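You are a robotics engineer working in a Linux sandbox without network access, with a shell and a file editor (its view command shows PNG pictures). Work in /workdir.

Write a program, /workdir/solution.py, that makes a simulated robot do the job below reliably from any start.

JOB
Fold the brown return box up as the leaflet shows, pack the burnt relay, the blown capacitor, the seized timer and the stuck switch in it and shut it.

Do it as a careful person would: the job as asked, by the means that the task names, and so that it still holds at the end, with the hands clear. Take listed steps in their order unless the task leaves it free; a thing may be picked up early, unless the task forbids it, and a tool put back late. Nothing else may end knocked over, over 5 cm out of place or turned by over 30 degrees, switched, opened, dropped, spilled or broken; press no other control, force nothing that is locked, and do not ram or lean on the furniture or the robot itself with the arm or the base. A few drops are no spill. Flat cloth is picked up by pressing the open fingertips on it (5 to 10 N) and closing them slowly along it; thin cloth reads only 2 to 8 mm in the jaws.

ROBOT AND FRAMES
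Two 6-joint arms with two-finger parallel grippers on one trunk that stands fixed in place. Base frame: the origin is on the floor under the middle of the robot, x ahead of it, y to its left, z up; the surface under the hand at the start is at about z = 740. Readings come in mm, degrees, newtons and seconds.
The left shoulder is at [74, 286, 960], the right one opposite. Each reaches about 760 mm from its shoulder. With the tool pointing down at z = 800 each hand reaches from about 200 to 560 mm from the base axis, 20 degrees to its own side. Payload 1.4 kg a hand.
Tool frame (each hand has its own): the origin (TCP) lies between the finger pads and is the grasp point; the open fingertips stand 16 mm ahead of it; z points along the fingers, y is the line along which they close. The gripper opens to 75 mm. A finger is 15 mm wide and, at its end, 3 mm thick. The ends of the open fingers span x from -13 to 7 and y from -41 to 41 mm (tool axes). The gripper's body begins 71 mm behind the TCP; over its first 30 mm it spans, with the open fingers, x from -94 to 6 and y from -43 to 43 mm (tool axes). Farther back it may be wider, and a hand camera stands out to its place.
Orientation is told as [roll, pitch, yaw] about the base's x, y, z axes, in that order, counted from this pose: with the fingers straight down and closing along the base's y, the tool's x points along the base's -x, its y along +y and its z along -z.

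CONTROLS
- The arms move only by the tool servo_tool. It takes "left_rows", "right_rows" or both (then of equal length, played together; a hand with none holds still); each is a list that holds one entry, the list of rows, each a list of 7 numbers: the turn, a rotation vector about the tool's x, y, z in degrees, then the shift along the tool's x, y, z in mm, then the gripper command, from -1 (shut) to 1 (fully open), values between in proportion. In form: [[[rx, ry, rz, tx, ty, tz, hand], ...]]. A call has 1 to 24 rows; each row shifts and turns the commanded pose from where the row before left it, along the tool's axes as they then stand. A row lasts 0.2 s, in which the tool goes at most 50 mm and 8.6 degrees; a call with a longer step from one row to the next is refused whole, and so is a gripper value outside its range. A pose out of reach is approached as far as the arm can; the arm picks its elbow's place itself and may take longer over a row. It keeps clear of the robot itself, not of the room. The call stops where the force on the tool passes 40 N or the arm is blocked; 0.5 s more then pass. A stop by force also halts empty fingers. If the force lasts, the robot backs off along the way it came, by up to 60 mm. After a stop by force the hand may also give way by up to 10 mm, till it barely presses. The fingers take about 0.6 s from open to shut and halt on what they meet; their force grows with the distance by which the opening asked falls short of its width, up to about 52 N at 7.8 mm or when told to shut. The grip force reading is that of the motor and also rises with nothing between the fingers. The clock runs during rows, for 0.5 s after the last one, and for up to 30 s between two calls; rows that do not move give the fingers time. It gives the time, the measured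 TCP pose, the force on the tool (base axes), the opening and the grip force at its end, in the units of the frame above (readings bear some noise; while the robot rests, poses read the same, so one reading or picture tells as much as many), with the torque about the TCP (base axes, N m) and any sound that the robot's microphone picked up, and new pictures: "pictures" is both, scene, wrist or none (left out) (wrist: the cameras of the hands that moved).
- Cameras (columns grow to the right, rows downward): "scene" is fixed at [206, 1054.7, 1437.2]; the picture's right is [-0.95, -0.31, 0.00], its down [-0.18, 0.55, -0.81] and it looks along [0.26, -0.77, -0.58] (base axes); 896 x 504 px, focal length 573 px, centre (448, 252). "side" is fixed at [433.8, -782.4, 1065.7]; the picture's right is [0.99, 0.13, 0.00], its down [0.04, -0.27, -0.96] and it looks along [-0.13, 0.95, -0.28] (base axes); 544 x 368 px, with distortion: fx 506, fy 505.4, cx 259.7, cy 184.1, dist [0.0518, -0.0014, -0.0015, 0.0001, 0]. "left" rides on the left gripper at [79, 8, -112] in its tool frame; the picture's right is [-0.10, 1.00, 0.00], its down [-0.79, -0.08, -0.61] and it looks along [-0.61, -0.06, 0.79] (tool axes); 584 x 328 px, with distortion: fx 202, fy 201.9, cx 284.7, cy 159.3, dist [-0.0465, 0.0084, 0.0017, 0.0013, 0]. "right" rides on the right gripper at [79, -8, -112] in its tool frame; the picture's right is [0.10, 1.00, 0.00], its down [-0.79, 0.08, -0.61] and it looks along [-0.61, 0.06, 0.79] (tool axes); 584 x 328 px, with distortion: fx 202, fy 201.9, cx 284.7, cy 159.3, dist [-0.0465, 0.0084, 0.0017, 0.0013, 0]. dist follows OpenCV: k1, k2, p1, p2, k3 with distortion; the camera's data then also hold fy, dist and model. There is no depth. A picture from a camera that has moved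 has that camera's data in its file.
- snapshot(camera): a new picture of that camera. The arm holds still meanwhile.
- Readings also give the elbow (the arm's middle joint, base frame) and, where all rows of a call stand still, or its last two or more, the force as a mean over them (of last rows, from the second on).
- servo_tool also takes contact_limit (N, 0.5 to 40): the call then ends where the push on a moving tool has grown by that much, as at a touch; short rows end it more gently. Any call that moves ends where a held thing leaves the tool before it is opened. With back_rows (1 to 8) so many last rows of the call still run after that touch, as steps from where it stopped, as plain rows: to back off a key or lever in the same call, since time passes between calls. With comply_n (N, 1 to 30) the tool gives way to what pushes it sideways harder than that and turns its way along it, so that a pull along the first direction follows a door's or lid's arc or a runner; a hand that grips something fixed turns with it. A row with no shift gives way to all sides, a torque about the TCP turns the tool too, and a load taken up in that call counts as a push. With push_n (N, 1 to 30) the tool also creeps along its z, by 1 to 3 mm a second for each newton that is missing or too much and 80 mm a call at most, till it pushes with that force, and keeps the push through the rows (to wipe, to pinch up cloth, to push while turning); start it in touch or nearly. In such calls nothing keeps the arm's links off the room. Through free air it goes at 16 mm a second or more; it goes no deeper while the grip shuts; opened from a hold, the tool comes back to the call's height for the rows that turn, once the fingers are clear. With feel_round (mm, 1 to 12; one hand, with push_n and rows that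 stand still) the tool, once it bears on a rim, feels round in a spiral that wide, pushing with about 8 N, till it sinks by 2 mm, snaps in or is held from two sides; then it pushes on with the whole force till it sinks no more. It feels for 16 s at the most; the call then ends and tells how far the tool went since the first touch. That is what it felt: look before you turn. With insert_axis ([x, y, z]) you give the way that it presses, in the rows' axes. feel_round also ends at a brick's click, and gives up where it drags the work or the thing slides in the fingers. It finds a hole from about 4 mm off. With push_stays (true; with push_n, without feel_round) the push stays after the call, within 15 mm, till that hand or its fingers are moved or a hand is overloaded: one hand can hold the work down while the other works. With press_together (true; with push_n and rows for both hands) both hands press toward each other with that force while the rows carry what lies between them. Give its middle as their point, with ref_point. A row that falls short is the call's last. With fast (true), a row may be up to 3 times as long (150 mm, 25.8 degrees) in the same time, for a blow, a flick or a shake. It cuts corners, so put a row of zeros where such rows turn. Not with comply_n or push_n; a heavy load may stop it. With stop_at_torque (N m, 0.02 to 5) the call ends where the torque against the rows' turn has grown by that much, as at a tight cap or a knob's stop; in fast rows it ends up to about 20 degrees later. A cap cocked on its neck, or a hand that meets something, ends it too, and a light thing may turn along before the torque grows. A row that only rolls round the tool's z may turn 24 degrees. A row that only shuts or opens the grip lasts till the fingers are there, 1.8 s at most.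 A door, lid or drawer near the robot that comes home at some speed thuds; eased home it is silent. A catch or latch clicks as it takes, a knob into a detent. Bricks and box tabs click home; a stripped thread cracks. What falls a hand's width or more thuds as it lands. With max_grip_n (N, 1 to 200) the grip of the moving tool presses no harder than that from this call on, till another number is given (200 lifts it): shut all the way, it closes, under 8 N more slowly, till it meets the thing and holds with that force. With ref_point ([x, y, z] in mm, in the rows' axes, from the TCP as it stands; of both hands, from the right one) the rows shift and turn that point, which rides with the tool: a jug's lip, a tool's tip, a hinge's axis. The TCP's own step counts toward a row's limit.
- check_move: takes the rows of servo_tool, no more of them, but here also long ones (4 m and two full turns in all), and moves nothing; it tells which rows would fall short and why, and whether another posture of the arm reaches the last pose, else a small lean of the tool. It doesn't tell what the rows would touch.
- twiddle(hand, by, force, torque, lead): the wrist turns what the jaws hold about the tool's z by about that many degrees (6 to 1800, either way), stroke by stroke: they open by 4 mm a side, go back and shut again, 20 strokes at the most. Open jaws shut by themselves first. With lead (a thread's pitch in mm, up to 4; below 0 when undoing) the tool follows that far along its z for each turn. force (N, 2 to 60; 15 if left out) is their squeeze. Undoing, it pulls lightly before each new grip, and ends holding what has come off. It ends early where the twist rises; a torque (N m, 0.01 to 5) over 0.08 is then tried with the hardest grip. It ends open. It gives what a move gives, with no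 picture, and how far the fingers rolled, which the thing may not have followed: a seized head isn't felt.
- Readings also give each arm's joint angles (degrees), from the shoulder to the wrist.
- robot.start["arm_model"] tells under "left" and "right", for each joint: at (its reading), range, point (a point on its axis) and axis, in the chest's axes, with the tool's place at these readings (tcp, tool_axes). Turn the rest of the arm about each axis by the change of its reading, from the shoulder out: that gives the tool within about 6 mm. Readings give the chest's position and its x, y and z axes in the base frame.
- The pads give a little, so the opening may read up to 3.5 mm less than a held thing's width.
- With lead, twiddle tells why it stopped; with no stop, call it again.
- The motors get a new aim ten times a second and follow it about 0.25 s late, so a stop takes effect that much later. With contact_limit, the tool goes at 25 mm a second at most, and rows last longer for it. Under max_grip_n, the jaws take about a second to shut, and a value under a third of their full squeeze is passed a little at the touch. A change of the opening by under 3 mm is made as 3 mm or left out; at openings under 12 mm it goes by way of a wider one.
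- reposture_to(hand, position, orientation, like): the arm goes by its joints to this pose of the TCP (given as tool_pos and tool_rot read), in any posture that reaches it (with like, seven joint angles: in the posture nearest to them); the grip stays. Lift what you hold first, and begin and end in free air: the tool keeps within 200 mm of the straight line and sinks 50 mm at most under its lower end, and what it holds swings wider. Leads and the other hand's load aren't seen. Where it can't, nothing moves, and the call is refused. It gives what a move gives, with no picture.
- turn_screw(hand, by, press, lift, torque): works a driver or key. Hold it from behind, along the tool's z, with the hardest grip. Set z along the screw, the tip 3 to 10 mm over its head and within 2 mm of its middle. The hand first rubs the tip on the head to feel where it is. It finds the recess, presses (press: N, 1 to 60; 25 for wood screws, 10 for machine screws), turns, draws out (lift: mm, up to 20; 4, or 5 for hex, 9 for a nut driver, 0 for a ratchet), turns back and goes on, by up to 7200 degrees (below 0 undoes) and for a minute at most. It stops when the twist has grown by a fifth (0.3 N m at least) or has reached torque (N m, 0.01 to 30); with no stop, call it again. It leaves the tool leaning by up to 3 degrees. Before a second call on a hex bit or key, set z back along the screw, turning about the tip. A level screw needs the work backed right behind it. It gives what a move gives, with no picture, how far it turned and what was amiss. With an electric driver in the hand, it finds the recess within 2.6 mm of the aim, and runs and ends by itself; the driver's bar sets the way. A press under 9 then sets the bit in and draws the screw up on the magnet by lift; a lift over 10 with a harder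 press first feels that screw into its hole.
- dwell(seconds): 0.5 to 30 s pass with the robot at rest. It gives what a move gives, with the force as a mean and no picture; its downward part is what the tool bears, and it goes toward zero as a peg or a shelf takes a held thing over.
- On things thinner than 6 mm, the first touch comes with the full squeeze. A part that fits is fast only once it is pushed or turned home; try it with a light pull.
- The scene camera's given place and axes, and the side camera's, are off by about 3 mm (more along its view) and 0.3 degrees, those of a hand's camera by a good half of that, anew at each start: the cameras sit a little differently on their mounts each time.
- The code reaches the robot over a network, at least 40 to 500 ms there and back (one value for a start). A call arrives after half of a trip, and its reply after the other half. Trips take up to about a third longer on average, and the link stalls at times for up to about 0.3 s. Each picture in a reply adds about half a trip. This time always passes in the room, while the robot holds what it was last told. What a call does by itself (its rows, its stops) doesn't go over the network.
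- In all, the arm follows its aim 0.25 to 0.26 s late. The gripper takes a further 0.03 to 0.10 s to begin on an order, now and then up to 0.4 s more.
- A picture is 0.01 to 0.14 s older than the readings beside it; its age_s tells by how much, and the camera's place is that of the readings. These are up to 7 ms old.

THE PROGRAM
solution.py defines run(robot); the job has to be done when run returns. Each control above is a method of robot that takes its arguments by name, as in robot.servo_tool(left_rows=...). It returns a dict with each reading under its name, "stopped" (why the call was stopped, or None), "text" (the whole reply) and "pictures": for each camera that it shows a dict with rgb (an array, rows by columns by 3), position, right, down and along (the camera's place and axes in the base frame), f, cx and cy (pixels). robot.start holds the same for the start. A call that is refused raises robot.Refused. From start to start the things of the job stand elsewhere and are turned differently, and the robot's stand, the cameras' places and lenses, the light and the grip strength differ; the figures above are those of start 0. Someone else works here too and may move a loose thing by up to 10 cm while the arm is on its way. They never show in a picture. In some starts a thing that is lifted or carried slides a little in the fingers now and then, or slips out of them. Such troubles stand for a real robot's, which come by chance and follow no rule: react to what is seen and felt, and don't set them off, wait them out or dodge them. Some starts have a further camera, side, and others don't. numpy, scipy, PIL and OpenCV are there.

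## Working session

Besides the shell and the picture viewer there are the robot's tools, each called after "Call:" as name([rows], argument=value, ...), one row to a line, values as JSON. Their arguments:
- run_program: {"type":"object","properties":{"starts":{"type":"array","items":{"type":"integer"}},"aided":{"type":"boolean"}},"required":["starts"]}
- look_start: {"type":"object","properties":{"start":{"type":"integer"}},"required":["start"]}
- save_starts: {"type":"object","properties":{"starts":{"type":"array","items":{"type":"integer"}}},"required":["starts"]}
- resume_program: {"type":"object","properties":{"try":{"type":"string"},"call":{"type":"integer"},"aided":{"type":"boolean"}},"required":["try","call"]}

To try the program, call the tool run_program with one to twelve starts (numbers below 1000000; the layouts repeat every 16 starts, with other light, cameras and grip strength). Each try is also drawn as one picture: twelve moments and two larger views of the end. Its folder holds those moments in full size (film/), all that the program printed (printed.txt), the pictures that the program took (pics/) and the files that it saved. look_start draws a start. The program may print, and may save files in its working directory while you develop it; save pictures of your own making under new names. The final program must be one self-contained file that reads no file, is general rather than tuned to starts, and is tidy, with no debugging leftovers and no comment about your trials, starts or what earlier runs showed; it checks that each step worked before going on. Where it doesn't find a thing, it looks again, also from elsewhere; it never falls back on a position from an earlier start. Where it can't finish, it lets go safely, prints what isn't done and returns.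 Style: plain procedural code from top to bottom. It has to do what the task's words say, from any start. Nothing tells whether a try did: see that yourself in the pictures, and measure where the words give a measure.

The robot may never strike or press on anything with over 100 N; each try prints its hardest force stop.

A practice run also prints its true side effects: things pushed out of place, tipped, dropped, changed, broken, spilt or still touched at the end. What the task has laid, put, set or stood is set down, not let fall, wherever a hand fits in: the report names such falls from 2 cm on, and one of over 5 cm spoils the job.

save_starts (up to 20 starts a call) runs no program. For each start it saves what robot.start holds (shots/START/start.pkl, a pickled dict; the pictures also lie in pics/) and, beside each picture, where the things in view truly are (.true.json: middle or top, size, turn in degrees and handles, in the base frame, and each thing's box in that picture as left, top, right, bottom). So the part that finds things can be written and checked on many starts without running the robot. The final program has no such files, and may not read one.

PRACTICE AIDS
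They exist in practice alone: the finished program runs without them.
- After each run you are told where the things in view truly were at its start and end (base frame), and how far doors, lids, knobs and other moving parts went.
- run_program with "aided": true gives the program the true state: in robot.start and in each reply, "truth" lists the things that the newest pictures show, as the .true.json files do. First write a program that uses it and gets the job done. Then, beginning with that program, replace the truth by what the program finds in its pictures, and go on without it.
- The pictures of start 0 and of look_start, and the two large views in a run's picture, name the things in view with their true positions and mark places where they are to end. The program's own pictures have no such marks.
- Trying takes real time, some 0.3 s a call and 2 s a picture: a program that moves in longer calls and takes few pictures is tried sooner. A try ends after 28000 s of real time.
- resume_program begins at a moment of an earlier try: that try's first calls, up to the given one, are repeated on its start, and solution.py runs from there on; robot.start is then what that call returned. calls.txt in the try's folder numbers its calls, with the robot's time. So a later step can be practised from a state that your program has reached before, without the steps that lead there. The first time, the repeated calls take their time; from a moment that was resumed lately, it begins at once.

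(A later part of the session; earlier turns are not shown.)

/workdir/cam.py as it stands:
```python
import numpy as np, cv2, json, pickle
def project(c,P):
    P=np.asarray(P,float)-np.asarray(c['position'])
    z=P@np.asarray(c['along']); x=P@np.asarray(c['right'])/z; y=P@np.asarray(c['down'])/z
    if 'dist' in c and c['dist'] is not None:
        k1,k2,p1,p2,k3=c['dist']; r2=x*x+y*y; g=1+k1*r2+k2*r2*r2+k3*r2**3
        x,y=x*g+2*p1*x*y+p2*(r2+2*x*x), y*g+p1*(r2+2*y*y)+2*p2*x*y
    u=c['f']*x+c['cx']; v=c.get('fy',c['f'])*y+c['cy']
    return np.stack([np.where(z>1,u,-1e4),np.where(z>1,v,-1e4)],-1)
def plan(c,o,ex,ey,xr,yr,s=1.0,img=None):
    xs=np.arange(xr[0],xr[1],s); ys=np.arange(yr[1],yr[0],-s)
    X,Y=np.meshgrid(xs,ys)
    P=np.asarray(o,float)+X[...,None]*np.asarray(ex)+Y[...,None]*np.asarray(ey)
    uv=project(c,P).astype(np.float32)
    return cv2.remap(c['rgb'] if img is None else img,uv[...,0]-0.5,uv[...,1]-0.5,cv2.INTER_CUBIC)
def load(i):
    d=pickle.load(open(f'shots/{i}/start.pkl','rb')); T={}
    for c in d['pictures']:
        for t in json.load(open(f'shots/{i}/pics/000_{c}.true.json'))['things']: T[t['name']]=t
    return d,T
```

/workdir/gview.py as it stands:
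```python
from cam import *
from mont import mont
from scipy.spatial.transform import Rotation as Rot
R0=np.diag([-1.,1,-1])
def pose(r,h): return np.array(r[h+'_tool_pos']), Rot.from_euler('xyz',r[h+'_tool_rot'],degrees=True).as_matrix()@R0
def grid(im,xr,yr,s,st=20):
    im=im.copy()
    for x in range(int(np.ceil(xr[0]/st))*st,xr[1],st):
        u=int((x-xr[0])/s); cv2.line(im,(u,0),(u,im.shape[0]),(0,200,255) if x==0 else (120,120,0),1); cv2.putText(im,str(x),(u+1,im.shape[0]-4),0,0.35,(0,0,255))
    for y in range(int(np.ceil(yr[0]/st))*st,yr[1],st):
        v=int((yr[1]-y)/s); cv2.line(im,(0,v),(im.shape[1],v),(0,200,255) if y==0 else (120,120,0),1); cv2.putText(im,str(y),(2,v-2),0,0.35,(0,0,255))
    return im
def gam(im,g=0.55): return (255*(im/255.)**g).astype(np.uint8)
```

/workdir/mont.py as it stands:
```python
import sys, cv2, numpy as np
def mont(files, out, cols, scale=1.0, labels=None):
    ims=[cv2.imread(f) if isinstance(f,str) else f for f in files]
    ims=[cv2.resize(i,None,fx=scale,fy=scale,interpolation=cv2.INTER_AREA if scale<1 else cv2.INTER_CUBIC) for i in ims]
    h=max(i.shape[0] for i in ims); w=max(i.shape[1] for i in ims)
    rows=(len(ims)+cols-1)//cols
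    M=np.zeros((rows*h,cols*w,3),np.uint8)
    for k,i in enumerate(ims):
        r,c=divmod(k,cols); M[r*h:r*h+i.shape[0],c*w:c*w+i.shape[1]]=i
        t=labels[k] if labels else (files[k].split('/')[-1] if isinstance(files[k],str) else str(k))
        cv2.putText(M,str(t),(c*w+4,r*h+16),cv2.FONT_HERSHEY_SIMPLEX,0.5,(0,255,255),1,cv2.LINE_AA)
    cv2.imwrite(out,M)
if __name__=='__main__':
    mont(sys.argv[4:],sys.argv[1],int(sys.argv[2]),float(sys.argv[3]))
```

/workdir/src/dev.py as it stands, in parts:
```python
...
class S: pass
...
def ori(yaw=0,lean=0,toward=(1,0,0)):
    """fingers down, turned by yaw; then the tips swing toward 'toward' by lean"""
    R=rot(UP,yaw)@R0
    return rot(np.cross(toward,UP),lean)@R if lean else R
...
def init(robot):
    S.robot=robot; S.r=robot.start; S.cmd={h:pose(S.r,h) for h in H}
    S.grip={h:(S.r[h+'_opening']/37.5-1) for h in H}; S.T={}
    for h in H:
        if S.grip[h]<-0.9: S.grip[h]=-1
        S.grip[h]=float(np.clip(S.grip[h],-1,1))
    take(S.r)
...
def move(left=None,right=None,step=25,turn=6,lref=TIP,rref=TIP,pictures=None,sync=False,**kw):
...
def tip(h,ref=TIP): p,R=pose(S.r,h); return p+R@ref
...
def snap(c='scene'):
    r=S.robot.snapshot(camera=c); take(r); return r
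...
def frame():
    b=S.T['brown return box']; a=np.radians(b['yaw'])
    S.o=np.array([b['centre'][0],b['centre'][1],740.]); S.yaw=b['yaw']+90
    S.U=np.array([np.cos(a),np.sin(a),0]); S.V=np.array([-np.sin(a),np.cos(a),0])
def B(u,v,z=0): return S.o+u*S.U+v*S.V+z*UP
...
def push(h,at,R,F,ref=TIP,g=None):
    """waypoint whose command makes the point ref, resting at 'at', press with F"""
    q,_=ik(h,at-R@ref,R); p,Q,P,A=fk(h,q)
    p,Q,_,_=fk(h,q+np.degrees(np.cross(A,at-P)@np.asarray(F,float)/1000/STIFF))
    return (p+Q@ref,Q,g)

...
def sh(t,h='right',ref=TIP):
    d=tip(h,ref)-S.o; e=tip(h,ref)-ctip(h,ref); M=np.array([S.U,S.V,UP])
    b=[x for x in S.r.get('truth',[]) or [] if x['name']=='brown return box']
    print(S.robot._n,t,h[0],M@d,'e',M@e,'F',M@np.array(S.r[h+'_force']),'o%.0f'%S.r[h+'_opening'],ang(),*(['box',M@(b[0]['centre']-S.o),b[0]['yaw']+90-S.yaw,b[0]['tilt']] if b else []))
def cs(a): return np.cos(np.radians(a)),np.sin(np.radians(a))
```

```bash
cd /workdir/runs/009_start4/pics; python3 - <<'E'
import sys,glob; sys.path.insert(0,'/workdir')
from gview import *
L=sorted(glob.glob('*_right.png'))[1:7]; print(L)
f=lambda n,x0,y0,w,h,s:cv2.resize(cv2.imread(n)[y0:y0+h,x0:x0+w],None,fx=s,fy=s,interpolation=cv2.INTER_CUBIC)
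mont([f(n,180,40,220,160,2.5) for n in L],'/workdir/v/a.png',3)
E
```

```text
['005_right.png', '008_right.png', '010_right.png', '011_right.png', '012_right.png', '014_right.png']
```

View /workdir/v/a.png

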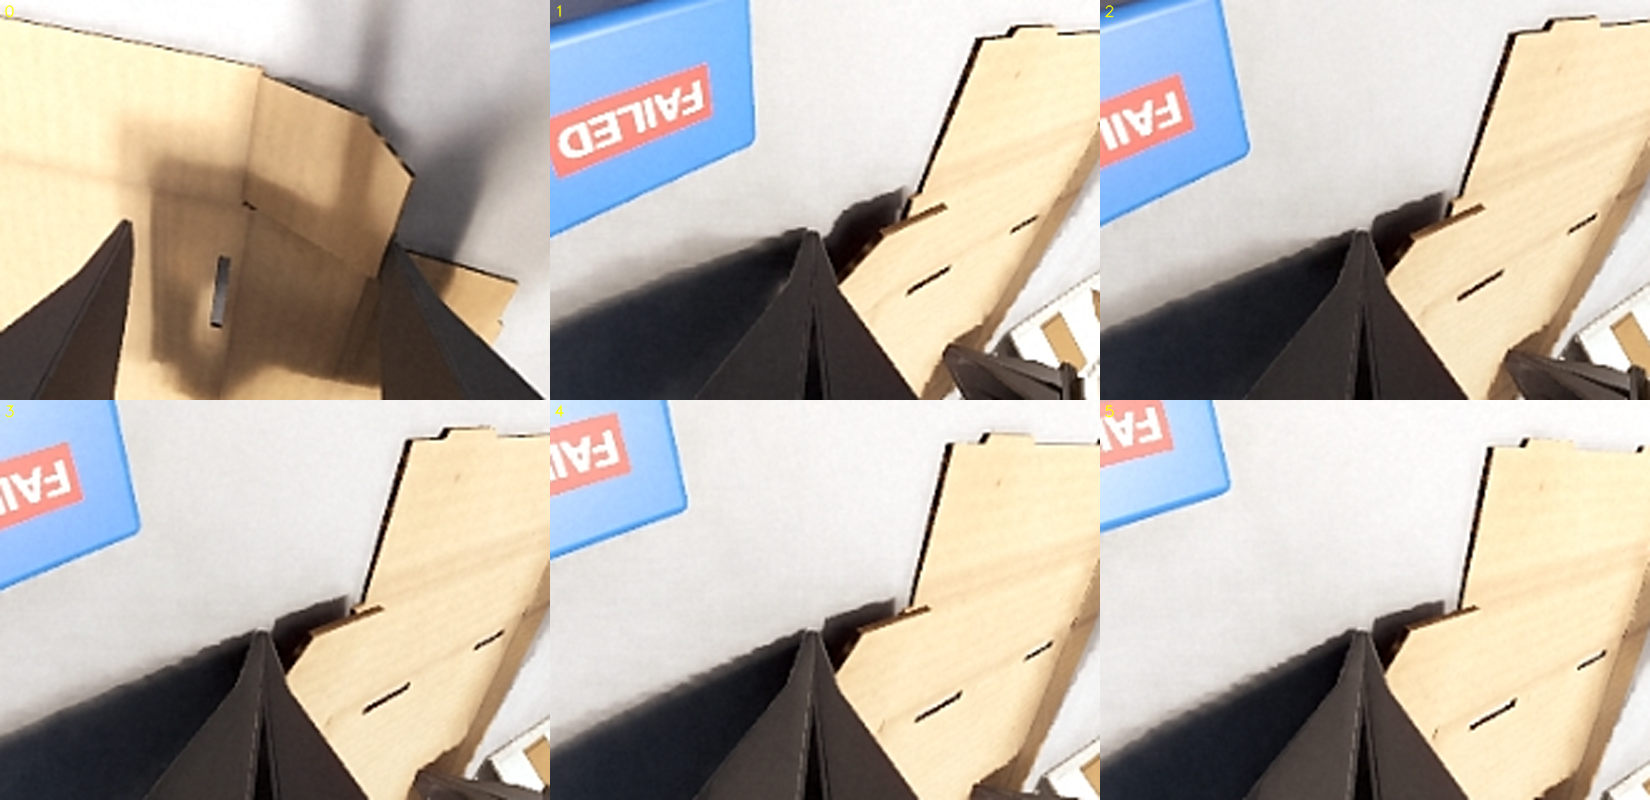

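```bash
cd /workdir; cat > src/e1.py <<'E'
def run(robot):
    init(robot); frame()
    Rl=ori(S.yaw,28,S.U)
    move(left=[(B(-30,30,60),Rl,-1)],right=[(B(155,-30,80),ori(S.yaw),-1)])
    move(left=[(B(-30,30,3),),push('left',B(-30,30,3),Rl,-24*UP+5*S.U)],step=10)
    def arc(a,r): return B(91.5+r*cs(a)[0],-30,2.3+r*cs(a)[1])
    def tan(a): return -S.U*cs(a)[1]+UP*cs(a)[0]
    def rad(a): return -S.U*cs(a)[0]-UP*cs(a)[1]
    done=False
    for g,lean,F,dn in ((-1,3,6,5),(-1,12,6,5),(1,3,6,6),(-1,3,10,6),(-1,12,10,6),(1,3,10,6)):
        ref=np.array([0,-37.5 if g>0 else 2.5,16]); R=ori(S.yaw,lean,-S.U)
        snap('right'); frame()
        move(right=[(B(152,-30,20),R,g),(B(148,-30,0),)],rref=ref,step=10); z0=tip('right',ref)[2]-740
        move(right=[push('right',arc(0,51),R,2*rad(0)-2*UP,ref),push('right',arc(0,51),R,F*rad(0)-dn*UP,ref)],step=6,rref=ref)
        out=['%.1f,%.1f'%((tip('right',ref)-S.o)@S.U,tip('right',ref)[2]-740)]
        for a in (2,6,10,15,20,26,32,40):
            move(right=[push('right',arc(a,51),R,F*rad(a)+min(3.5,1+0.3*a)*tan(a),ref)],step=8,rref=ref,pictures='wrist')
            d=tip('right',ref)-S.o; out.append('%.1f,%.1f:%.1f'%(d@S.U,d[2],S.T['right side']['now']))
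            if np.hypot(d@S.U-91.5,d[2])<42 or (a>10 and S.T['right side']['now']<3): break
        else: done=True
        print(g,lean,F,dn,'z0 %.1f'%z0,*out)
        move(right=[(B(150,-30,40),R)],rref=ref,step=15,pictures='wrist'); sh('rest')
        if S.T['right side']['now']>8: break
    else:
        move(left=[(B(-50,0,150),)]); return
    frame()
    def arc(a,r): return B(91.5+r*cs(a)[0],-30,2+r*cs(a)[1])
    R=ori(S.yaw,25,-S.U)
    move(right=[(B(150,-30,20),R,-1),(B(150,-30,4),),(B(141,-30,4),),(B(135,-30,15),)],step=6,pictures='wrist'); sh('under')
    for tgt in (90,130,160,180):
        move(right=[push('right',arc(a,40),R,(3+a/40)*tan(a)) for a in range(30,tgt+1,10)],step=8,pictures='wrist'); sh('fold%d'%tgt)
        if tgt==180:
            move(right=[push('right',arc(170,38),R,-15*UP)],step=6,pictures='both'); sh('press')
        move(right=[(arc(a,42),) for a in range(tgt,20,-20)]+[(arc(20,50),)],step=10,pictures='wrist'); sh('free')
    R=ori(S.yaw,10,-S.U)
    for tgt in (60,30,0):
        move(right=[(arc(60,70),R),(arc(110,70),),(arc(120,38),)]+[push('right',arc(a,40),R,-(1+(110-a)/20)*tan(a)) for a in range(110,tgt-1,-10)],step=8,pictures='wrist'); sh('back%d'%tgt)
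        move(right=[(arc(a,42),) for a in range(tgt,121,20)]+[(arc(120,70),)],step=10,pictures='wrist'); sh('free')
    move(left=[(B(-50,0,150),)],right=[(B(200,0,150),)],pictures='scene'); sh('end')
E
cat src/dev.py src/e1.py > solution.py
```

```text
(no output)
```

Call:
run_program(starts=[4], aided=true)

```text
start 4: the program ran to its end; ended at 94 s after 56 calls; force stops 0; side effects: none; picture: runs/010_start4/film.png
truly, at the start (base frame, mm): brown return box middle [395.0, 129.0, 741.0], turned -90.0 degrees; burnt relay middle [224.0, -179.0, 750.0], turned 71.0 degrees; brown return box inside top [397.0, 129.0, 743.0], turned -90.0 degrees; blown capacitor middle [380.0, -103.0, 750.0], turned -75.0 degrees; seized timer middle [334.0, -288.0, 751.0], turned -14.0 degrees; stuck switch middle [219.0, -88.0, 750.0], turned -77.0 degrees; brown return box front wall middle [289.0, 128.0, 741.0], turned to -0.0 degrees (shut 90.0, open 0.0); brown return box wall top middle [261.0, 128.0, 741.0], turned to -0.0 degrees (shut 90.0, open 0.0); brown return box right front ear middle [289.0, 12.0, 741.0], turned to -0.0 degrees (shut 90.0, open 0.0); brown return box inner wall middle [233.0, 128.0, 741.0], turned to 0.0 degrees (shut 90.0, open 0.0); brown return box right side middle [396.0, 13.0, 741.0], turned to 0.0 degrees (shut 90.0, open 0.0); brown return box left front ear middle [287.0, 244.0, 741.0], turned to -0.0 degrees (shut 90.0, open 0.0); brown return box left side middle [394.0, 245.0, 741.0], turned to 0.0 degrees (shut 90.0, open 0.0); brown return box back wall middle [501.0, 130.0, 741.0], turned to -0.0 degrees (shut 90.0, open 0.0); brown return box right back ear middle [502.0, 14.0, 741.0], turned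 to 0.0 degrees (shut 90.0, open 0.0); brown return box left back ear middle [500.0, 246.0, 741.0], turned to 0.0 degrees (shut 90.0, open 0.0)
truly, at the end (base frame, mm): brown return box middle [391.0, 133.0, 742.0], turned -90.0 degrees; burnt relay middle [224.0, -179.0, 750.0], turned 71.0 degrees; brown return box inside top [392.0, 133.0, 743.0], turned -90.0 degrees; blown capacitor middle [300.0, -136.0, 750.0], turned -74.0 degrees; seized timer middle [334.0, -288.0, 751.0], turned -14.0 degrees; stuck switch middle [219.0, -88.0, 750.0], turned -77.0 degrees; brown return box right side middle [390.0, 17.0, 743.0], turned to 4.4 degrees (shut 90.0, open 0.0); brown return box right front ear middle [282.0, 18.0, 743.0], turned to 0.0 degrees (shut 90.0, open 0.0); brown return box right back ear middle [495.0, 17.0, 743.0], turned to 0.0 degrees (shut 90.0, open 0.0); brown return box front wall middle [284.0, 134.0, 742.0], turned to -0.0 degrees (shut 90.0, open 0.0); brown return box wall top middle [256.0, 135.0, 741.0], turned to 0.0 degrees (shut 90.0, open 0.0); brown return box left side middle [392.0, 250.0, 742.0], turned to 0.0 degrees (shut 90.0, open 0.0); brown return box back wall middle [497.0, 133.0, 741.0], turned to 0.0 degrees (shut 90.0, open 0.0); brown return box inner wall middle [229.0, 135.0, 741.0], turned to 0.0 degrees (shut 90.0, open 0.0); brown return box left back ear middle [497.0, 248.0, 742.0], turned to 0.0 degrees (shut 90.0, open 0.0); brown return box left front ear middle [284.0, 250.0, 742.0], turned to 0.0 degrees (shut 90.0, open 0.0)
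truly, parts that move: brown return box front wall turns from 90 (shut) to 0 (open) degrees: -0 at the start, -0 to -0 on the way, -0 at the end; brown return box wall top turns from 90 (shut) to 0 (open) degrees: -0 at the start, -0 to -0 on the way, 0 at the end; brown return box right front ear turns from 90 (shut) to 0 (open) degrees: -0 at the start, -0 to -0 on the way, 0 at the end; brown return box inner wall turns from 90 (shut) to 0 (open) degrees: 0 at the start, 0 to 0 on the way, 0 at the end; brown return box right side turns from 90 (shut) to 0 (open) degrees: 0 at the start, 0 to 20.1 on the way, 4.4 at the end; brown return box left front ear turns from 90 (shut) to 0 (open) degrees: -0 at the start, -0 to -0 on the way, 0 at the end; brown return box left side turns from 90 (shut) to 0 (open) degrees: 0 at the start, 0 to 0 on the way, 0 at the end; brown return box back wall turns from 90 (shut) to 0 (open) degrees: -0 at the start, -0 to -0 on the way, 0 at the end
-1 3 6 5 z0 2.7 142.0,2.4 141.3,3.8:0.3 141.3,6.1:3.1 140.8,10.2:6.3 98.2,30.0:0.4
11 rest r [149.8 -30.2  35.9] e [-2.7 -0.2 -3.9] F [-1.6  2.2  0.1] o0  box [0. 0. 1.] 0.0 0
-1 12 6 5 z0 3.2 141.8,4.0 141.0,5.2:1.0 140.7,7.5:3.1 106.5,27.1:1.1
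18 rest r [150.6 -31.2  37.6] e [-1.8 -1.2 -1.9] F [ 1.  -1.8 -0.1] o0  box [0. 0. 1.] 0.0 0
1 3 6 6 z0 2.5 143.0,2.4 142.7,3.7:1.1 142.8,5.3:3.2 142.4,8.3:6.6 141.9,10.5:9.4 141.2,13.9:12.1 92.1,29.4:0.0
28 rest r [109.1 -32.3  40.1] e [-3.4 -2.3 -1.8] F [-0.2  0.5 -0.6] o75  box [0. 0. 1.] 0.0 0
-1 3 10 6 z0 2.4 140.7,2.8 140.5,4.2:0.7 139.9,6.7:3.1 139.6,8.7:5.5 139.1,10.8:7.5 138.9,11.8:9.1 90.7,29.4:0.0
38 rest r [150.7 -28.9  38.4] e [-1.8  1.1 -1.4] F [-1.4  1.7 -0.6] o0  box [0. 0. 1.] 0.0 0
-1 12 10 6 z0 3.4 140.0,3.8 139.5,5.4:0.0 85.7,33.1:-0.0
44 rest r [148.4 -28.7  37.7] e [-4.1  1.3 -1.7] F [-0.1  1.6 -0.6] o0  box [0. 0. 1.] 0.0 0
1 3 10 6 z0 2.3 141.0,2.7 140.5,4.2:0.4 140.5,5.7:2.5 139.9,7.2:4.1 139.9,9.6:7.0 139.6,11.1:8.5 139.5,11.1:8.6 138.5,16.9:15.7 137.1,19.8:20.1
56 rest r [109.1 -30.1  39.5] e [-3.4 -0.1 -2.4] F [-2.2  3.4 -0.3] o75 RS=4 box [-1. -1.  1.] 0.0 0
```

```bash
cd /workdir; ls; ls runs; cat src/dev.py; cat src/e1.py
```

```text
cam.py
gview.py
kin.py
mont.py
pics
runs
shots
solution.py
src
start0
v
002_start0
003_start4
004_start4
005_start4
006_start4
007_start4
008_start4
009_start4
010_start4
import numpy as np, pickle, time, cv2
from scipy.spatial.transform import Rotation as Rot
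np.set_printoptions(precision=1,suppress=True,linewidth=200)
R0=np.diag([-1.,1,-1]); UP=np.array([0,0,1.])
H=('left','right')
class S: pass
LOG=[]
def pose(r,h): return np.array(r[h+'_tool_pos'],float), Rot.from_euler('xyz',r[h+'_tool_rot'],degrees=True).as_matrix()@R0
def unit(v): v=np.asarray(v,float); return v/np.linalg.norm(v)
def rot(ax,deg): return Rot.from_rotvec(unit(ax)*np.radians(deg)).as_matrix()
def ori(yaw=0,lean=0,toward=(1,0,0)):
    """fingers down, turned by yaw; then the tips swing toward 'toward' by lean"""
    R=rot(UP,yaw)@R0
    return rot(np.cross(toward,UP),lean)@R if lean else R
TIP=np.array([0,0,16.])
def init(robot):
    S.robot=robot; S.r=robot.start; S.cmd={h:pose(S.r,h) for h in H}
    S.grip={h:(S.r[h+'_opening']/37.5-1) for h in H}; S.T={}
    for h in H:
        if S.grip[h]<-0.9: S.grip[h]=-1
        S.grip[h]=float(np.clip(S.grip[h],-1,1))
    take(S.r)
def take(r):
    if 'left_tool_pos' in r: S.r=r
    for t in r.get('truth',[]) or []: S.T[t['name'].replace('brown return box ','')]=t
def rows_for(h,path,ref,step,turn):
    p,R=S.cmd[h]; g=S.grip[h]; out=[]
    for w in path:
        q,Q=np.asarray(w[0],float),(R if len(w)<2 or w[1] is None else w[1]); g1=g if len(w)<3 or w[2] is None else w[2]
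        a=p+R@ref; rv=Rot.from_matrix(R.T@Q).as_rotvec()
        n=w[3] if len(w)>3 else max(1,int(np.ceil(max(np.linalg.norm(q-a)/step,np.degrees(np.linalg.norm(rv))/turn))))
        for k in range(1,n+1):
            Rk=R@Rot.from_rotvec(rv*k/n).as_matrix(); out.append((a+(q-a)*k/n-Rk@ref,Rk,g+(g1-g)*k/n))
        p,R,g=out[-1]
    return out
def move(left=None,right=None,step=25,turn=6,lref=TIP,rref=TIP,pictures=None,sync=False,**kw):
    P={h:rows_for(h,w,np.asarray(ref,float),step,turn) for h,w,ref in (('left',left,lref),('right',right,rref)) if w}
    n=max(len(v) for v in P.values())
    for h in P: P[h]+= [P[h][-1]]*(n-len(P[h]))
    for i in range(0,n,24):
        a={}
        for h in P:
            p,R=S.cmd[h]; rows=[]
            for q,Q,g in P[h][i:i+24]:
                rows.append([*np.degrees(Rot.from_matrix(R.T@Q).as_rotvec()).tolist(),*(R.T@(q-p)).tolist(),float(np.clip(g,-1,1))]); p,R=q,Q
            S.cmd[h]=(p,R); S.grip[h]=g; a[h+'_rows']=[rows]
        if pictures and i+24>=n: a['pictures']=pictures
        r=S.robot.servo_tool(**a,**kw); take(r)
        extra=[l for l in r['text'].split('\n') if not l.startswith(('left_','right_','time_s','chest','left joints','right joints'))]
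        if extra: print('   !',r['time_s'],extra)
        for h in P:
            if r['stopped'] or h+' hand out of reach' in r['text']: S.cmd[h]=pose(r,h)
        if r['stopped']: break
    return r
def tip(h,ref=TIP): p,R=pose(S.r,h); return p+R@ref
def ctip(h,ref=TIP): p,R=S.cmd[h]; return p+R@ref
def snap(c='scene'):
    r=S.robot.snapshot(camera=c); take(r); return r
SH={'right front ear':'RFe','left front ear':'LFe','right back ear':'RBe','left back ear':'LBe','right side':'RS','left side':'LS','front wall':'FW','wall top':'WT','inner wall':'IW','back wall':'BW','lid':'LID','left lid wing':'LW','right lid wing':'RW','lid flap':'FL'}
def show(tag,r=None):
    r=r or S.r
    T={t['name'].replace('brown return box ',''):t for t in r.get('truth',[]) or []}
    s=' '.join(f"{v}={T[k]['now']:.0f}" for k,v in SH.items() if k in T and abs(T[k]['now'])>0.5)
    b=T.get('brown return box')
    if b: s+=' box %s %.0f t%s'%([int(x) for x in b['centre']],b['yaw'],b['tilt'])
    print(f"{S.robot._n if hasattr(S.robot,'_n') else ''} {tag} t={S.r['time_s']}",*[f"{h[0].upper()}{tip(h)} e{tip(h)-ctip(h)} F{np.array(S.r[h+'_force'])} o{S.r[h+'_opening']:.0f}" for h in H],'|',s)
def frame():
    b=S.T['brown return box']; a=np.radians(b['yaw'])
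    S.o=np.array([b['centre'][0],b['centre'][1],740.]); S.yaw=b['yaw']+90
    S.U=np.array([np.cos(a),np.sin(a),0]); S.V=np.array([-np.sin(a),np.cos(a),0])
def B(u,v,z=0): return S.o+u*S.U+v*S.V+z*UP
STIFF=np.array([80,80,80,10,10,10.])
LIM=np.array([[-148,173],[-88,118],[2,175],[-88,88],[2,178],[-118,118.]])
Q0=np.array([0,0,90,90,90,0.])
def fk(h,q):
    s=1 if h=='right' else -1
    pt=np.array([[60,-300*s,919],[80,-300*s,960],[80,-300*s,960+264],[325,-300*s,960+264+60],[365,-300*s,1284-74],[325,-300*s,1284-109.3]],float)
    ax=np.array([[0,0,s],[0,1,0],[0,1,0],[0,1,0],[-s,0,0],[0,0,-s]],float)
    Q=Rot.from_rotvec(ax*np.radians(q-Q0)[:,None]).as_matrix(); R=np.eye(3); t=np.zeros(3); P=[]; A=[]
    for k in range(6):
        P.append(R@pt[k]+t); A.append(R@ax[k]); t=t+R@(pt[k]-Q[k]@pt[k]); R=R@Q[k]
    return R@np.array([325-44.2,-300*s,1284-240.3])+t,R@R0,np.array(P),np.array(A)
def joints(h): return np.array(S.r[h+'_joint angles'])[[0,1,3,4,5,6]]
def ik(h,p,R,q=None):
    q=np.array(joints(h) if q is None else q,float)
    for _ in range(60):
        a,Q,P,A=fk(h,q); e=np.r_[p-a,200*Rot.from_matrix(R@Q.T).as_rotvec()]
        if np.linalg.norm(e)<0.02: break
        J=np.vstack([np.cross(A,a-P).T,200*A.T]); d=np.degrees(np.linalg.solve(J.T@J+50*np.eye(6),J.T@e))
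        q=np.clip(q+d*min(1,20/np.abs(d).max()),LIM[:,0],LIM[:,1])
    return q,np.linalg.norm(e)
def push(h,at,R,F,ref=TIP,g=None):
    """waypoint whose command makes the point ref, resting at 'at', press with F"""
    q,_=ik(h,at-R@ref,R); p,Q,P,A=fk(h,q)
    p,Q,_,_=fk(h,q+np.degrees(np.cross(A,at-P)@np.asarray(F,float)/1000/STIFF))
    return (p+Q@ref,Q,g)

def ang(*names):
    T={SH.get(t['name'][17:]):t for t in S.r.get('truth',[]) or []}
    return ' '.join('%s=%.0f'%(n,T[n]['now']) for n in SH.values() if n in T and (n in names or abs(T[n]['now'])>1.5))
def sh(t,h='right',ref=TIP):
    d=tip(h,ref)-S.o; e=tip(h,ref)-ctip(h,ref); M=np.array([S.U,S.V,UP])
    b=[x for x in S.r.get('truth',[]) or [] if x['name']=='brown return box']
    print(S.robot._n,t,h[0],M@d,'e',M@e,'F',M@np.array(S.r[h+'_force']),'o%.0f'%S.r[h+'_opening'],ang(),*(['box',M@(b[0]['centre']-S.o),b[0]['yaw']+90-S.yaw,b[0]['tilt']] if b else []))
def cs(a): return np.cos(np.radians(a)),np.sin(np.radians(a))
def run(robot):
    init(robot); frame()
    Rl=ori(S.yaw,28,S.U)
    move(left=[(B(-30,30,60),Rl,-1)],right=[(B(155,-30,80),ori(S.yaw),-1)])
    move(left=[(B(-30,30,3),),push('left',B(-30,30,3),Rl,-24*UP+5*S.U)],step=10)
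    def arc(a,r): return B(91.5+r*cs(a)[0],-30,2.3+r*cs(a)[1])
    def tan(a): return -S.U*cs(a)[1]+UP*cs(a)[0]
    def rad(a): return -S.U*cs(a)[0]-UP*cs(a)[1]
    done=False
    for g,lean,F,dn in ((-1,3,6,5),(-1,12,6,5),(1,3,6,6),(-1,3,10,6),(-1,12,10,6),(1,3,10,6)):
        ref=np.array([0,-37.5 if g>0 else 2.5,16]); R=ori(S.yaw,lean,-S.U)
        snap('right'); frame()
        move(right=[(B(152,-30,20),R,g),(B(148,-30,0),)],rref=ref,step=10); z0=tip('right',ref)[2]-740
        move(right=[push('right',arc(0,51),R,2*rad(0)-2*UP,ref),push('right',arc(0,51),R,F*rad(0)-dn*UP,ref)],step=6,rref=ref)
        out=['%.1f,%.1f'%((tip('right',ref)-S.o)@S.U,tip('right',ref)[2]-740)]
        for a in (2,6,10,15,20,26,32,40):
            move(right=[push('right',arc(a,51),R,F*rad(a)+min(3.5,1+0.3*a)*tan(a),ref)],step=8,rref=ref,pictures='wrist')
            d=tip('right',ref)-S.o; out.append('%.1f,%.1f:%.1f'%(d@S.U,d[2],S.T['right side']['now']))
            if np.hypot(d@S.U-91.5,d[2])<42 or (a>10 and S.T['right side']['now']<3): break
        else: done=True
        print(g,lean,F,dn,'z0 %.1f'%z0,*out)
        move(right=[(B(150,-30,40),R)],rref=ref,step=15,pictures='wrist'); sh('rest')
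        if S.T['right side']['now']>8: break
    else:
        move(left=[(B(-50,0,150),)]); return
    frame()
    def arc(a,r): return B(91.5+r*cs(a)[0],-30,2+r*cs(a)[1])
    R=ori(S.yaw,25,-S.U)
    move(right=[(B(150,-30,20),R,-1),(B(150,-30,4),),(B(141,-30,4),),(B(135,-30,15),)],step=6,pictures='wrist'); sh('under')
    for tgt in (90,130,160,180):
        move(right=[push('right',arc(a,40),R,(3+a/40)*tan(a)) for a in range(30,tgt+1,10)],step=8,pictures='wrist'); sh('fold%d'%tgt)
        if tgt==180:
            move(right=[push('right',arc(170,38),R,-15*UP)],step=6,pictures='both'); sh('press')
        move(right=[(arc(a,42),) for a in range(tgt,20,-20)]+[(arc(20,50),)],step=10,pictures='wrist'); sh('free')
    R=ori(S.yaw,10,-S.U)
    for tgt in (60,30,0):
        move(right=[(arc(60,70),R),(arc(110,70),),(arc(120,38),)]+[push('right',arc(a,40),R,-(1+(110-a)/20)*tan(a)) for a in range(110,tgt-1,-10)],step=8,pictures='wrist'); sh('back%d'%tgt)
        move(right=[(arc(a,42),) for a in range(tgt,121,20)]+[(arc(120,70),)],step=10,pictures='wrist'); sh('free')
    move(left=[(B(-50,0,150),)],right=[(B(200,0,150),)],pictures='scene'); sh('end')
```

View /workdir/start0/pics/000_scene.png

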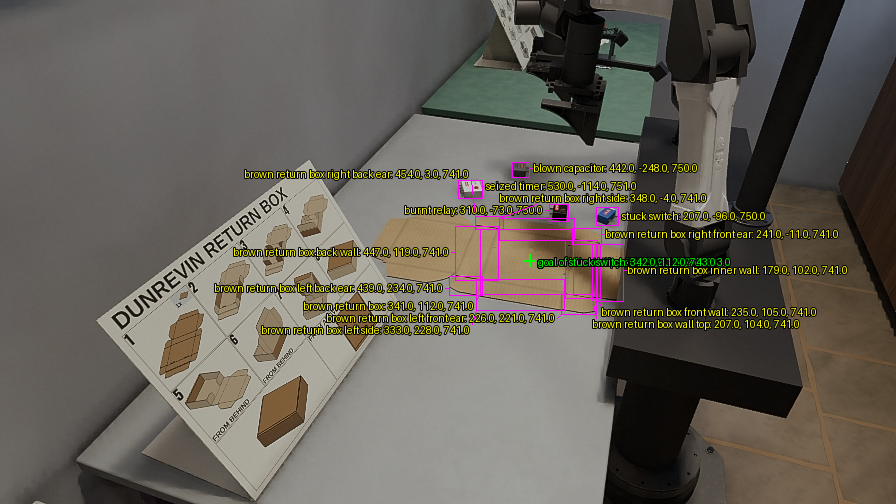

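```bash
cd /workdir; ls v | head -80; cat cam.py; cat mont.py; cat gview.py; cat runs/010_start4/printed.txt | tail -40
```

```text
a.png
b.png
import numpy as np, cv2, json, pickle
def project(c,P):
    P=np.asarray(P,float)-np.asarray(c['position'])
    z=P@np.asarray(c['along']); x=P@np.asarray(c['right'])/z; y=P@np.asarray(c['down'])/z
    if 'dist' in c and c['dist'] is not None:
        k1,k2,p1,p2,k3=c['dist']; r2=x*x+y*y; g=1+k1*r2+k2*r2*r2+k3*r2**3
        x,y=x*g+2*p1*x*y+p2*(r2+2*x*x), y*g+p1*(r2+2*y*y)+2*p2*x*y
    u=c['f']*x+c['cx']; v=c.get('fy',c['f'])*y+c['cy']
    return np.stack([np.where(z>1,u,-1e4),np.where(z>1,v,-1e4)],-1)
def plan(c,o,ex,ey,xr,yr,s=1.0,img=None):
    xs=np.arange(xr[0],xr[1],s); ys=np.arange(yr[1],yr[0],-s)
    X,Y=np.meshgrid(xs,ys)
    P=np.asarray(o,float)+X[...,None]*np.asarray(ex)+Y[...,None]*np.asarray(ey)
    uv=project(c,P).astype(np.float32)
    return cv2.remap(c['rgb'] if img is None else img,uv[...,0]-0.5,uv[...,1]-0.5,cv2.INTER_CUBIC)
def load(i):
    d=pickle.load(open(f'shots/{i}/start.pkl','rb')); T={}
    for c in d['pictures']:
        for t in json.load(open(f'shots/{i}/pics/000_{c}.true.json'))['things']: T[t['name']]=t
    return d,T
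import sys, cv2, numpy as np
def mont(files, out, cols, scale=1.0, labels=None):
    ims=[cv2.imread(f) if isinstance(f,str) else f for f in files]
    ims=[cv2.resize(i,None,fx=scale,fy=scale,interpolation=cv2.INTER_AREA if scale<1 else cv2.INTER_CUBIC) for i in ims]
    h=max(i.shape[0] for i in ims); w=max(i.shape[1] for i in ims)
    rows=(len(ims)+cols-1)//cols
    M=np.zeros((rows*h,cols*w,3),np.uint8)
    for k,i in enumerate(ims):
        r,c=divmod(k,cols); M[r*h:r*h+i.shape[0],c*w:c*w+i.shape[1]]=i
        t=labels[k] if labels else (files[k].split('/')[-1] if isinstance(files[k],str) else str(k))
        cv2.putText(M,str(t),(c*w+4,r*h+16),cv2.FONT_HERSHEY_SIMPLEX,0.5,(0,255,255),1,cv2.LINE_AA)
    cv2.imwrite(out,M)
if __name__=='__main__':
    mont(sys.argv[4:],sys.argv[1],int(sys.argv[2]),float(sys.argv[3]))
from cam import *
from mont import mont
from scipy.spatial.transform import Rotation as Rot
R0=np.diag([-1.,1,-1])
def pose(r,h): return np.array(r[h+'_tool_pos']), Rot.from_euler('xyz',r[h+'_tool_rot'],degrees=True).as_matrix()@R0
def grid(im,xr,yr,s,st=20):
    im=im.copy()
    for x in range(int(np.ceil(xr[0]/st))*st,xr[1],st):
        u=int((x-xr[0])/s); cv2.line(im,(u,0),(u,im.shape[0]),(0,200,255) if x==0 else (120,120,0),1); cv2.putText(im,str(x),(u+1,im.shape[0]-4),0,0.35,(0,0,255))
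    for y in range(int(np.ceil(yr[0]/st))*st,yr[1],st):
        v=int((yr[1]-y)/s); cv2.line(im,(0,v),(im.shape[1],v),(0,200,255) if y==0 else (120,120,0),1); cv2.putText(im,str(y),(2,v-2),0,0.35,(0,0,255))
    return im
def gam(im,g=0.55): return (255*(im/255.)**g).astype(np.uint8)
-1 3 6 5 z0 2.7 142.0,2.4 141.3,3.8:0.3 141.3,6.1:3.1 140.8,10.2:6.3 98.2,30.0:0.4
11 rest r [149.8 -30.2  35.9] e [-2.7 -0.2 -3.9] F [-1.6  2.2  0.1] o0  box [0. 0. 1.] 0.0 0
-1 12 6 5 z0 3.2 141.8,4.0 141.0,5.2:1.0 140.7,7.5:3.1 106.5,27.1:1.1
18 rest r [150.6 -31.2  37.6] e [-1.8 -1.2 -1.9] F [ 1.  -1.8 -0.1] o0  box [0. 0. 1.] 0.0 0
1 3 6 6 z0 2.5 143.0,2.4 142.7,3.7:1.1 142.8,5.3:3.2 142.4,8.3:6.6 141.9,10.5:9.4 141.2,13.9:12.1 92.1,29.4:0.0
28 rest r [109.1 -32.3  40.1] e [-3.4 -2.3 -1.8] F [-0.2  0.5 -0.6] o75  box [0. 0. 1.] 0.0 0
-1 3 10 6 z0 2.4 140.7,2.8 140.5,4.2:0.7 139.9,6.7:3.1 139.6,8.7:5.5 139.1,10.8:7.5 138.9,11.8:9.1 90.7,29.4:0.0
38 rest r [150.7 -28.9  38.4] e [-1.8  1.1 -1.4] F [-1.4  1.7 -0.6] o0  box [0. 0. 1.] 0.0 0
-1 12 10 6 z0 3.4 140.0,3.8 139.5,5.4:0.0 85.7,33.1:-0.0
44 rest r [148.4 -28.7  37.7] e [-4.1  1.3 -1.7] F [-0.1  1.6 -0.6] o0  box [0. 0. 1.] 0.0 0
1 3 10 6 z0 2.3 141.0,2.7 140.5,4.2:0.4 140.5,5.7:2.5 139.9,7.2:4.1 139.9,9.6:7.0 139.6,11.1:8.5 139.5,11.1:8.6 138.5,16.9:15.7 137.1,19.8:20.1
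56 rest r [109.1 -30.1  39.5] e [-3.4 -0.1 -2.4] F [-2.2  3.4 -0.3] o75 RS=4 box [-1. -1.  1.] 0.0 0
```

```bash
cd /workdir; python3 -c "
import cv2
im=cv2.imread('shots/0/pics/000_scene.png'); print(im.shape)
import numpy as np
src=np.float32([[98,320],[310,160],[410,300],[255,500]])
dst=np.float32([[0,0],[1000,0],[1000,750],[0,750]])
M=cv2.getPerspectiveTransform(src,dst)
cv2.imwrite('v/a.png',cv2.warpPerspective(im,M,(1000,750),flags=cv2.INTER_CUBIC))
"; cat shots/0/pics/000_scene.true.json | head -c 5000
```

```text
(504, 896, 3)
{"time_s": 0.0, "things": [{"name": "brown return box", "centre": [341.0, 112.0, 741.0], "size": [183.0, 163.0, 3.0], "yaw": -86.0, "tilt": 0, "foot_top_z": [740.0, 743.0], "box": [480, 229, 573, 294]}, {"name": "burnt relay", "centre": [310.0, -73.0, 750.0], "size": [40.0, 32.0, 21.0], "yaw": 96.0, "tilt": 0, "foot_top_z": [740.0, 761.0], "box": [549, 204, 568, 221]}, {"name": "brown return box inside", "top": [342.0, 112.0, 743.0], "size": [156.0, 126.0], "yaw": -86.0}, {"name": "blown capacitor", "centre": [442.0, -248.0, 750.0], "size": [50.0, 34.0, 21.0], "yaw": -79.0, "tilt": 0, "foot_top_z": [740.0, 761.0], "box": [512, 162, 529, 177]}, {"name": "seized timer", "centre": [530.0, -114.0, 751.0], "size": [54.0, 44.0, 22.0], "yaw": 115.0, "tilt": 0, "foot_top_z": [740.0, 761.0], "box": [458, 180, 482, 198]}, {"name": "stuck switch", "centre": [207.0, -96.0, 750.0], "size": [52.0, 26.0, 20.0], "yaw": -111.0, "tilt": 0, "foot_top_z": [740.0, 760.0], "box": [596, 207, 618, 225]}, {"name": "brown return box right front ear", "centre": [241.0, -11.0, 741.0], "handles": [[218.0, -8.0, 741.0]], "moves": "turns", "axis": [-0.06, 1.0, 0.0], "pivot": [270.0, -9.0, 741.0], "now": -0.0, "shut_open": [90.0, 0.0], "box": [572, 228, 601, 244]}, {"name":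 "brown return box front wall", "centre": [235.0, 105.0, 741.0], "moves": "turns", "axis": [-0.06, 1.0, 0.0], "pivot": [259.0, 107.0, 741.0], "now": -0.0, "shut_open": [90.0, 0.0], "box": [565, 240, 597, 298]}, {"name": "brown return box wall top", "centre": [207.0, 104.0, 741.0], "moves": "turns", "axis": [-0.06, 1.0, 0.0], "pivot": [210.0, 104.0, 741.0], "now": -0.0, "shut_open": [90.0, 0.0], "box": [592, 244, 600, 298]}, {"name": "brown return box inner wall", "centre": [179.0, 102.0, 741.0], "handles": [[163.0, 101.0, 741.0]], "moves": "turns", "axis": [-0.06, 1.0, 0.0], "pivot": [204.0, 103.0, 741.0], "now": 0.0, "shut_open": [90.0, 0.0], "box": [596, 244, 623, 301]}, {"name": "brown return box right side", "centre": [348.0, -4.0, 741.0], "moves": "turns", "axis": [-1.0, -0.06, 0.0], "pivot": [346.0, 21.0, 741.0], "now": 0.0, "shut_open": [90.0, 0.0], "box": [499, 218, 574, 240]}, {"name": "brown return box left front ear", "centre": [226.0, 221.0, 741.0], "handles": [[204.0, 210.0, 741.0]], "moves": "turns", "axis": [-0.06, 1.0, 0.0], "pivot": [255.0, 224.0, 741.0], "now": -0.0, "shut_open": [90.0, 0.0], "box": [561, 294, 596, 314]}, {"name": "brown return box right back ear", "centre": [454.0, 3.0, 741.0], "handles": [[474.0, 8.0, 741.0]], "moves": "turns", "axis": [0.06, -1.0, 0.0], "pivot": [426.0, 0.0, 741.0], "now": 0.0, "shut_open": [90.0, 0.0], "box": [475, 216, 503, 229]}, {"name": "brown return box left side", "centre": [333.0, 228.0, 741.0], "moves": "turns", "axis": [1.0, 0.06, 0.0], "pivot": [335.0, 203.0, 741.0], "now": 0.0, "shut_open": [90.0, 0.0], "box": [476, 279, 564, 310]}, {"name": "brown return box back wall", "centre": [447.0, 119.0, 741.0], "moves": "turns", "axis": [0.06, -1.0, 0.0], "pivot": [422.0, 117.0, 741.0], "now": -0.0, "shut_open":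 [90.0, 0.0], "box": [455, 226, 498, 280]}, {"name": "brown return box left back ear", "centre": [439.0, 234.0, 741.0], "handles": [[460.0, 226.0, 741.0]], "moves": "turns", "axis": [0.06, -1.0, 0.0], "pivot": [411.0, 233.0, 741.0], "now": 0.0, "shut_open": [90.0, 0.0], "box": [449, 276, 482, 295]}]}
```

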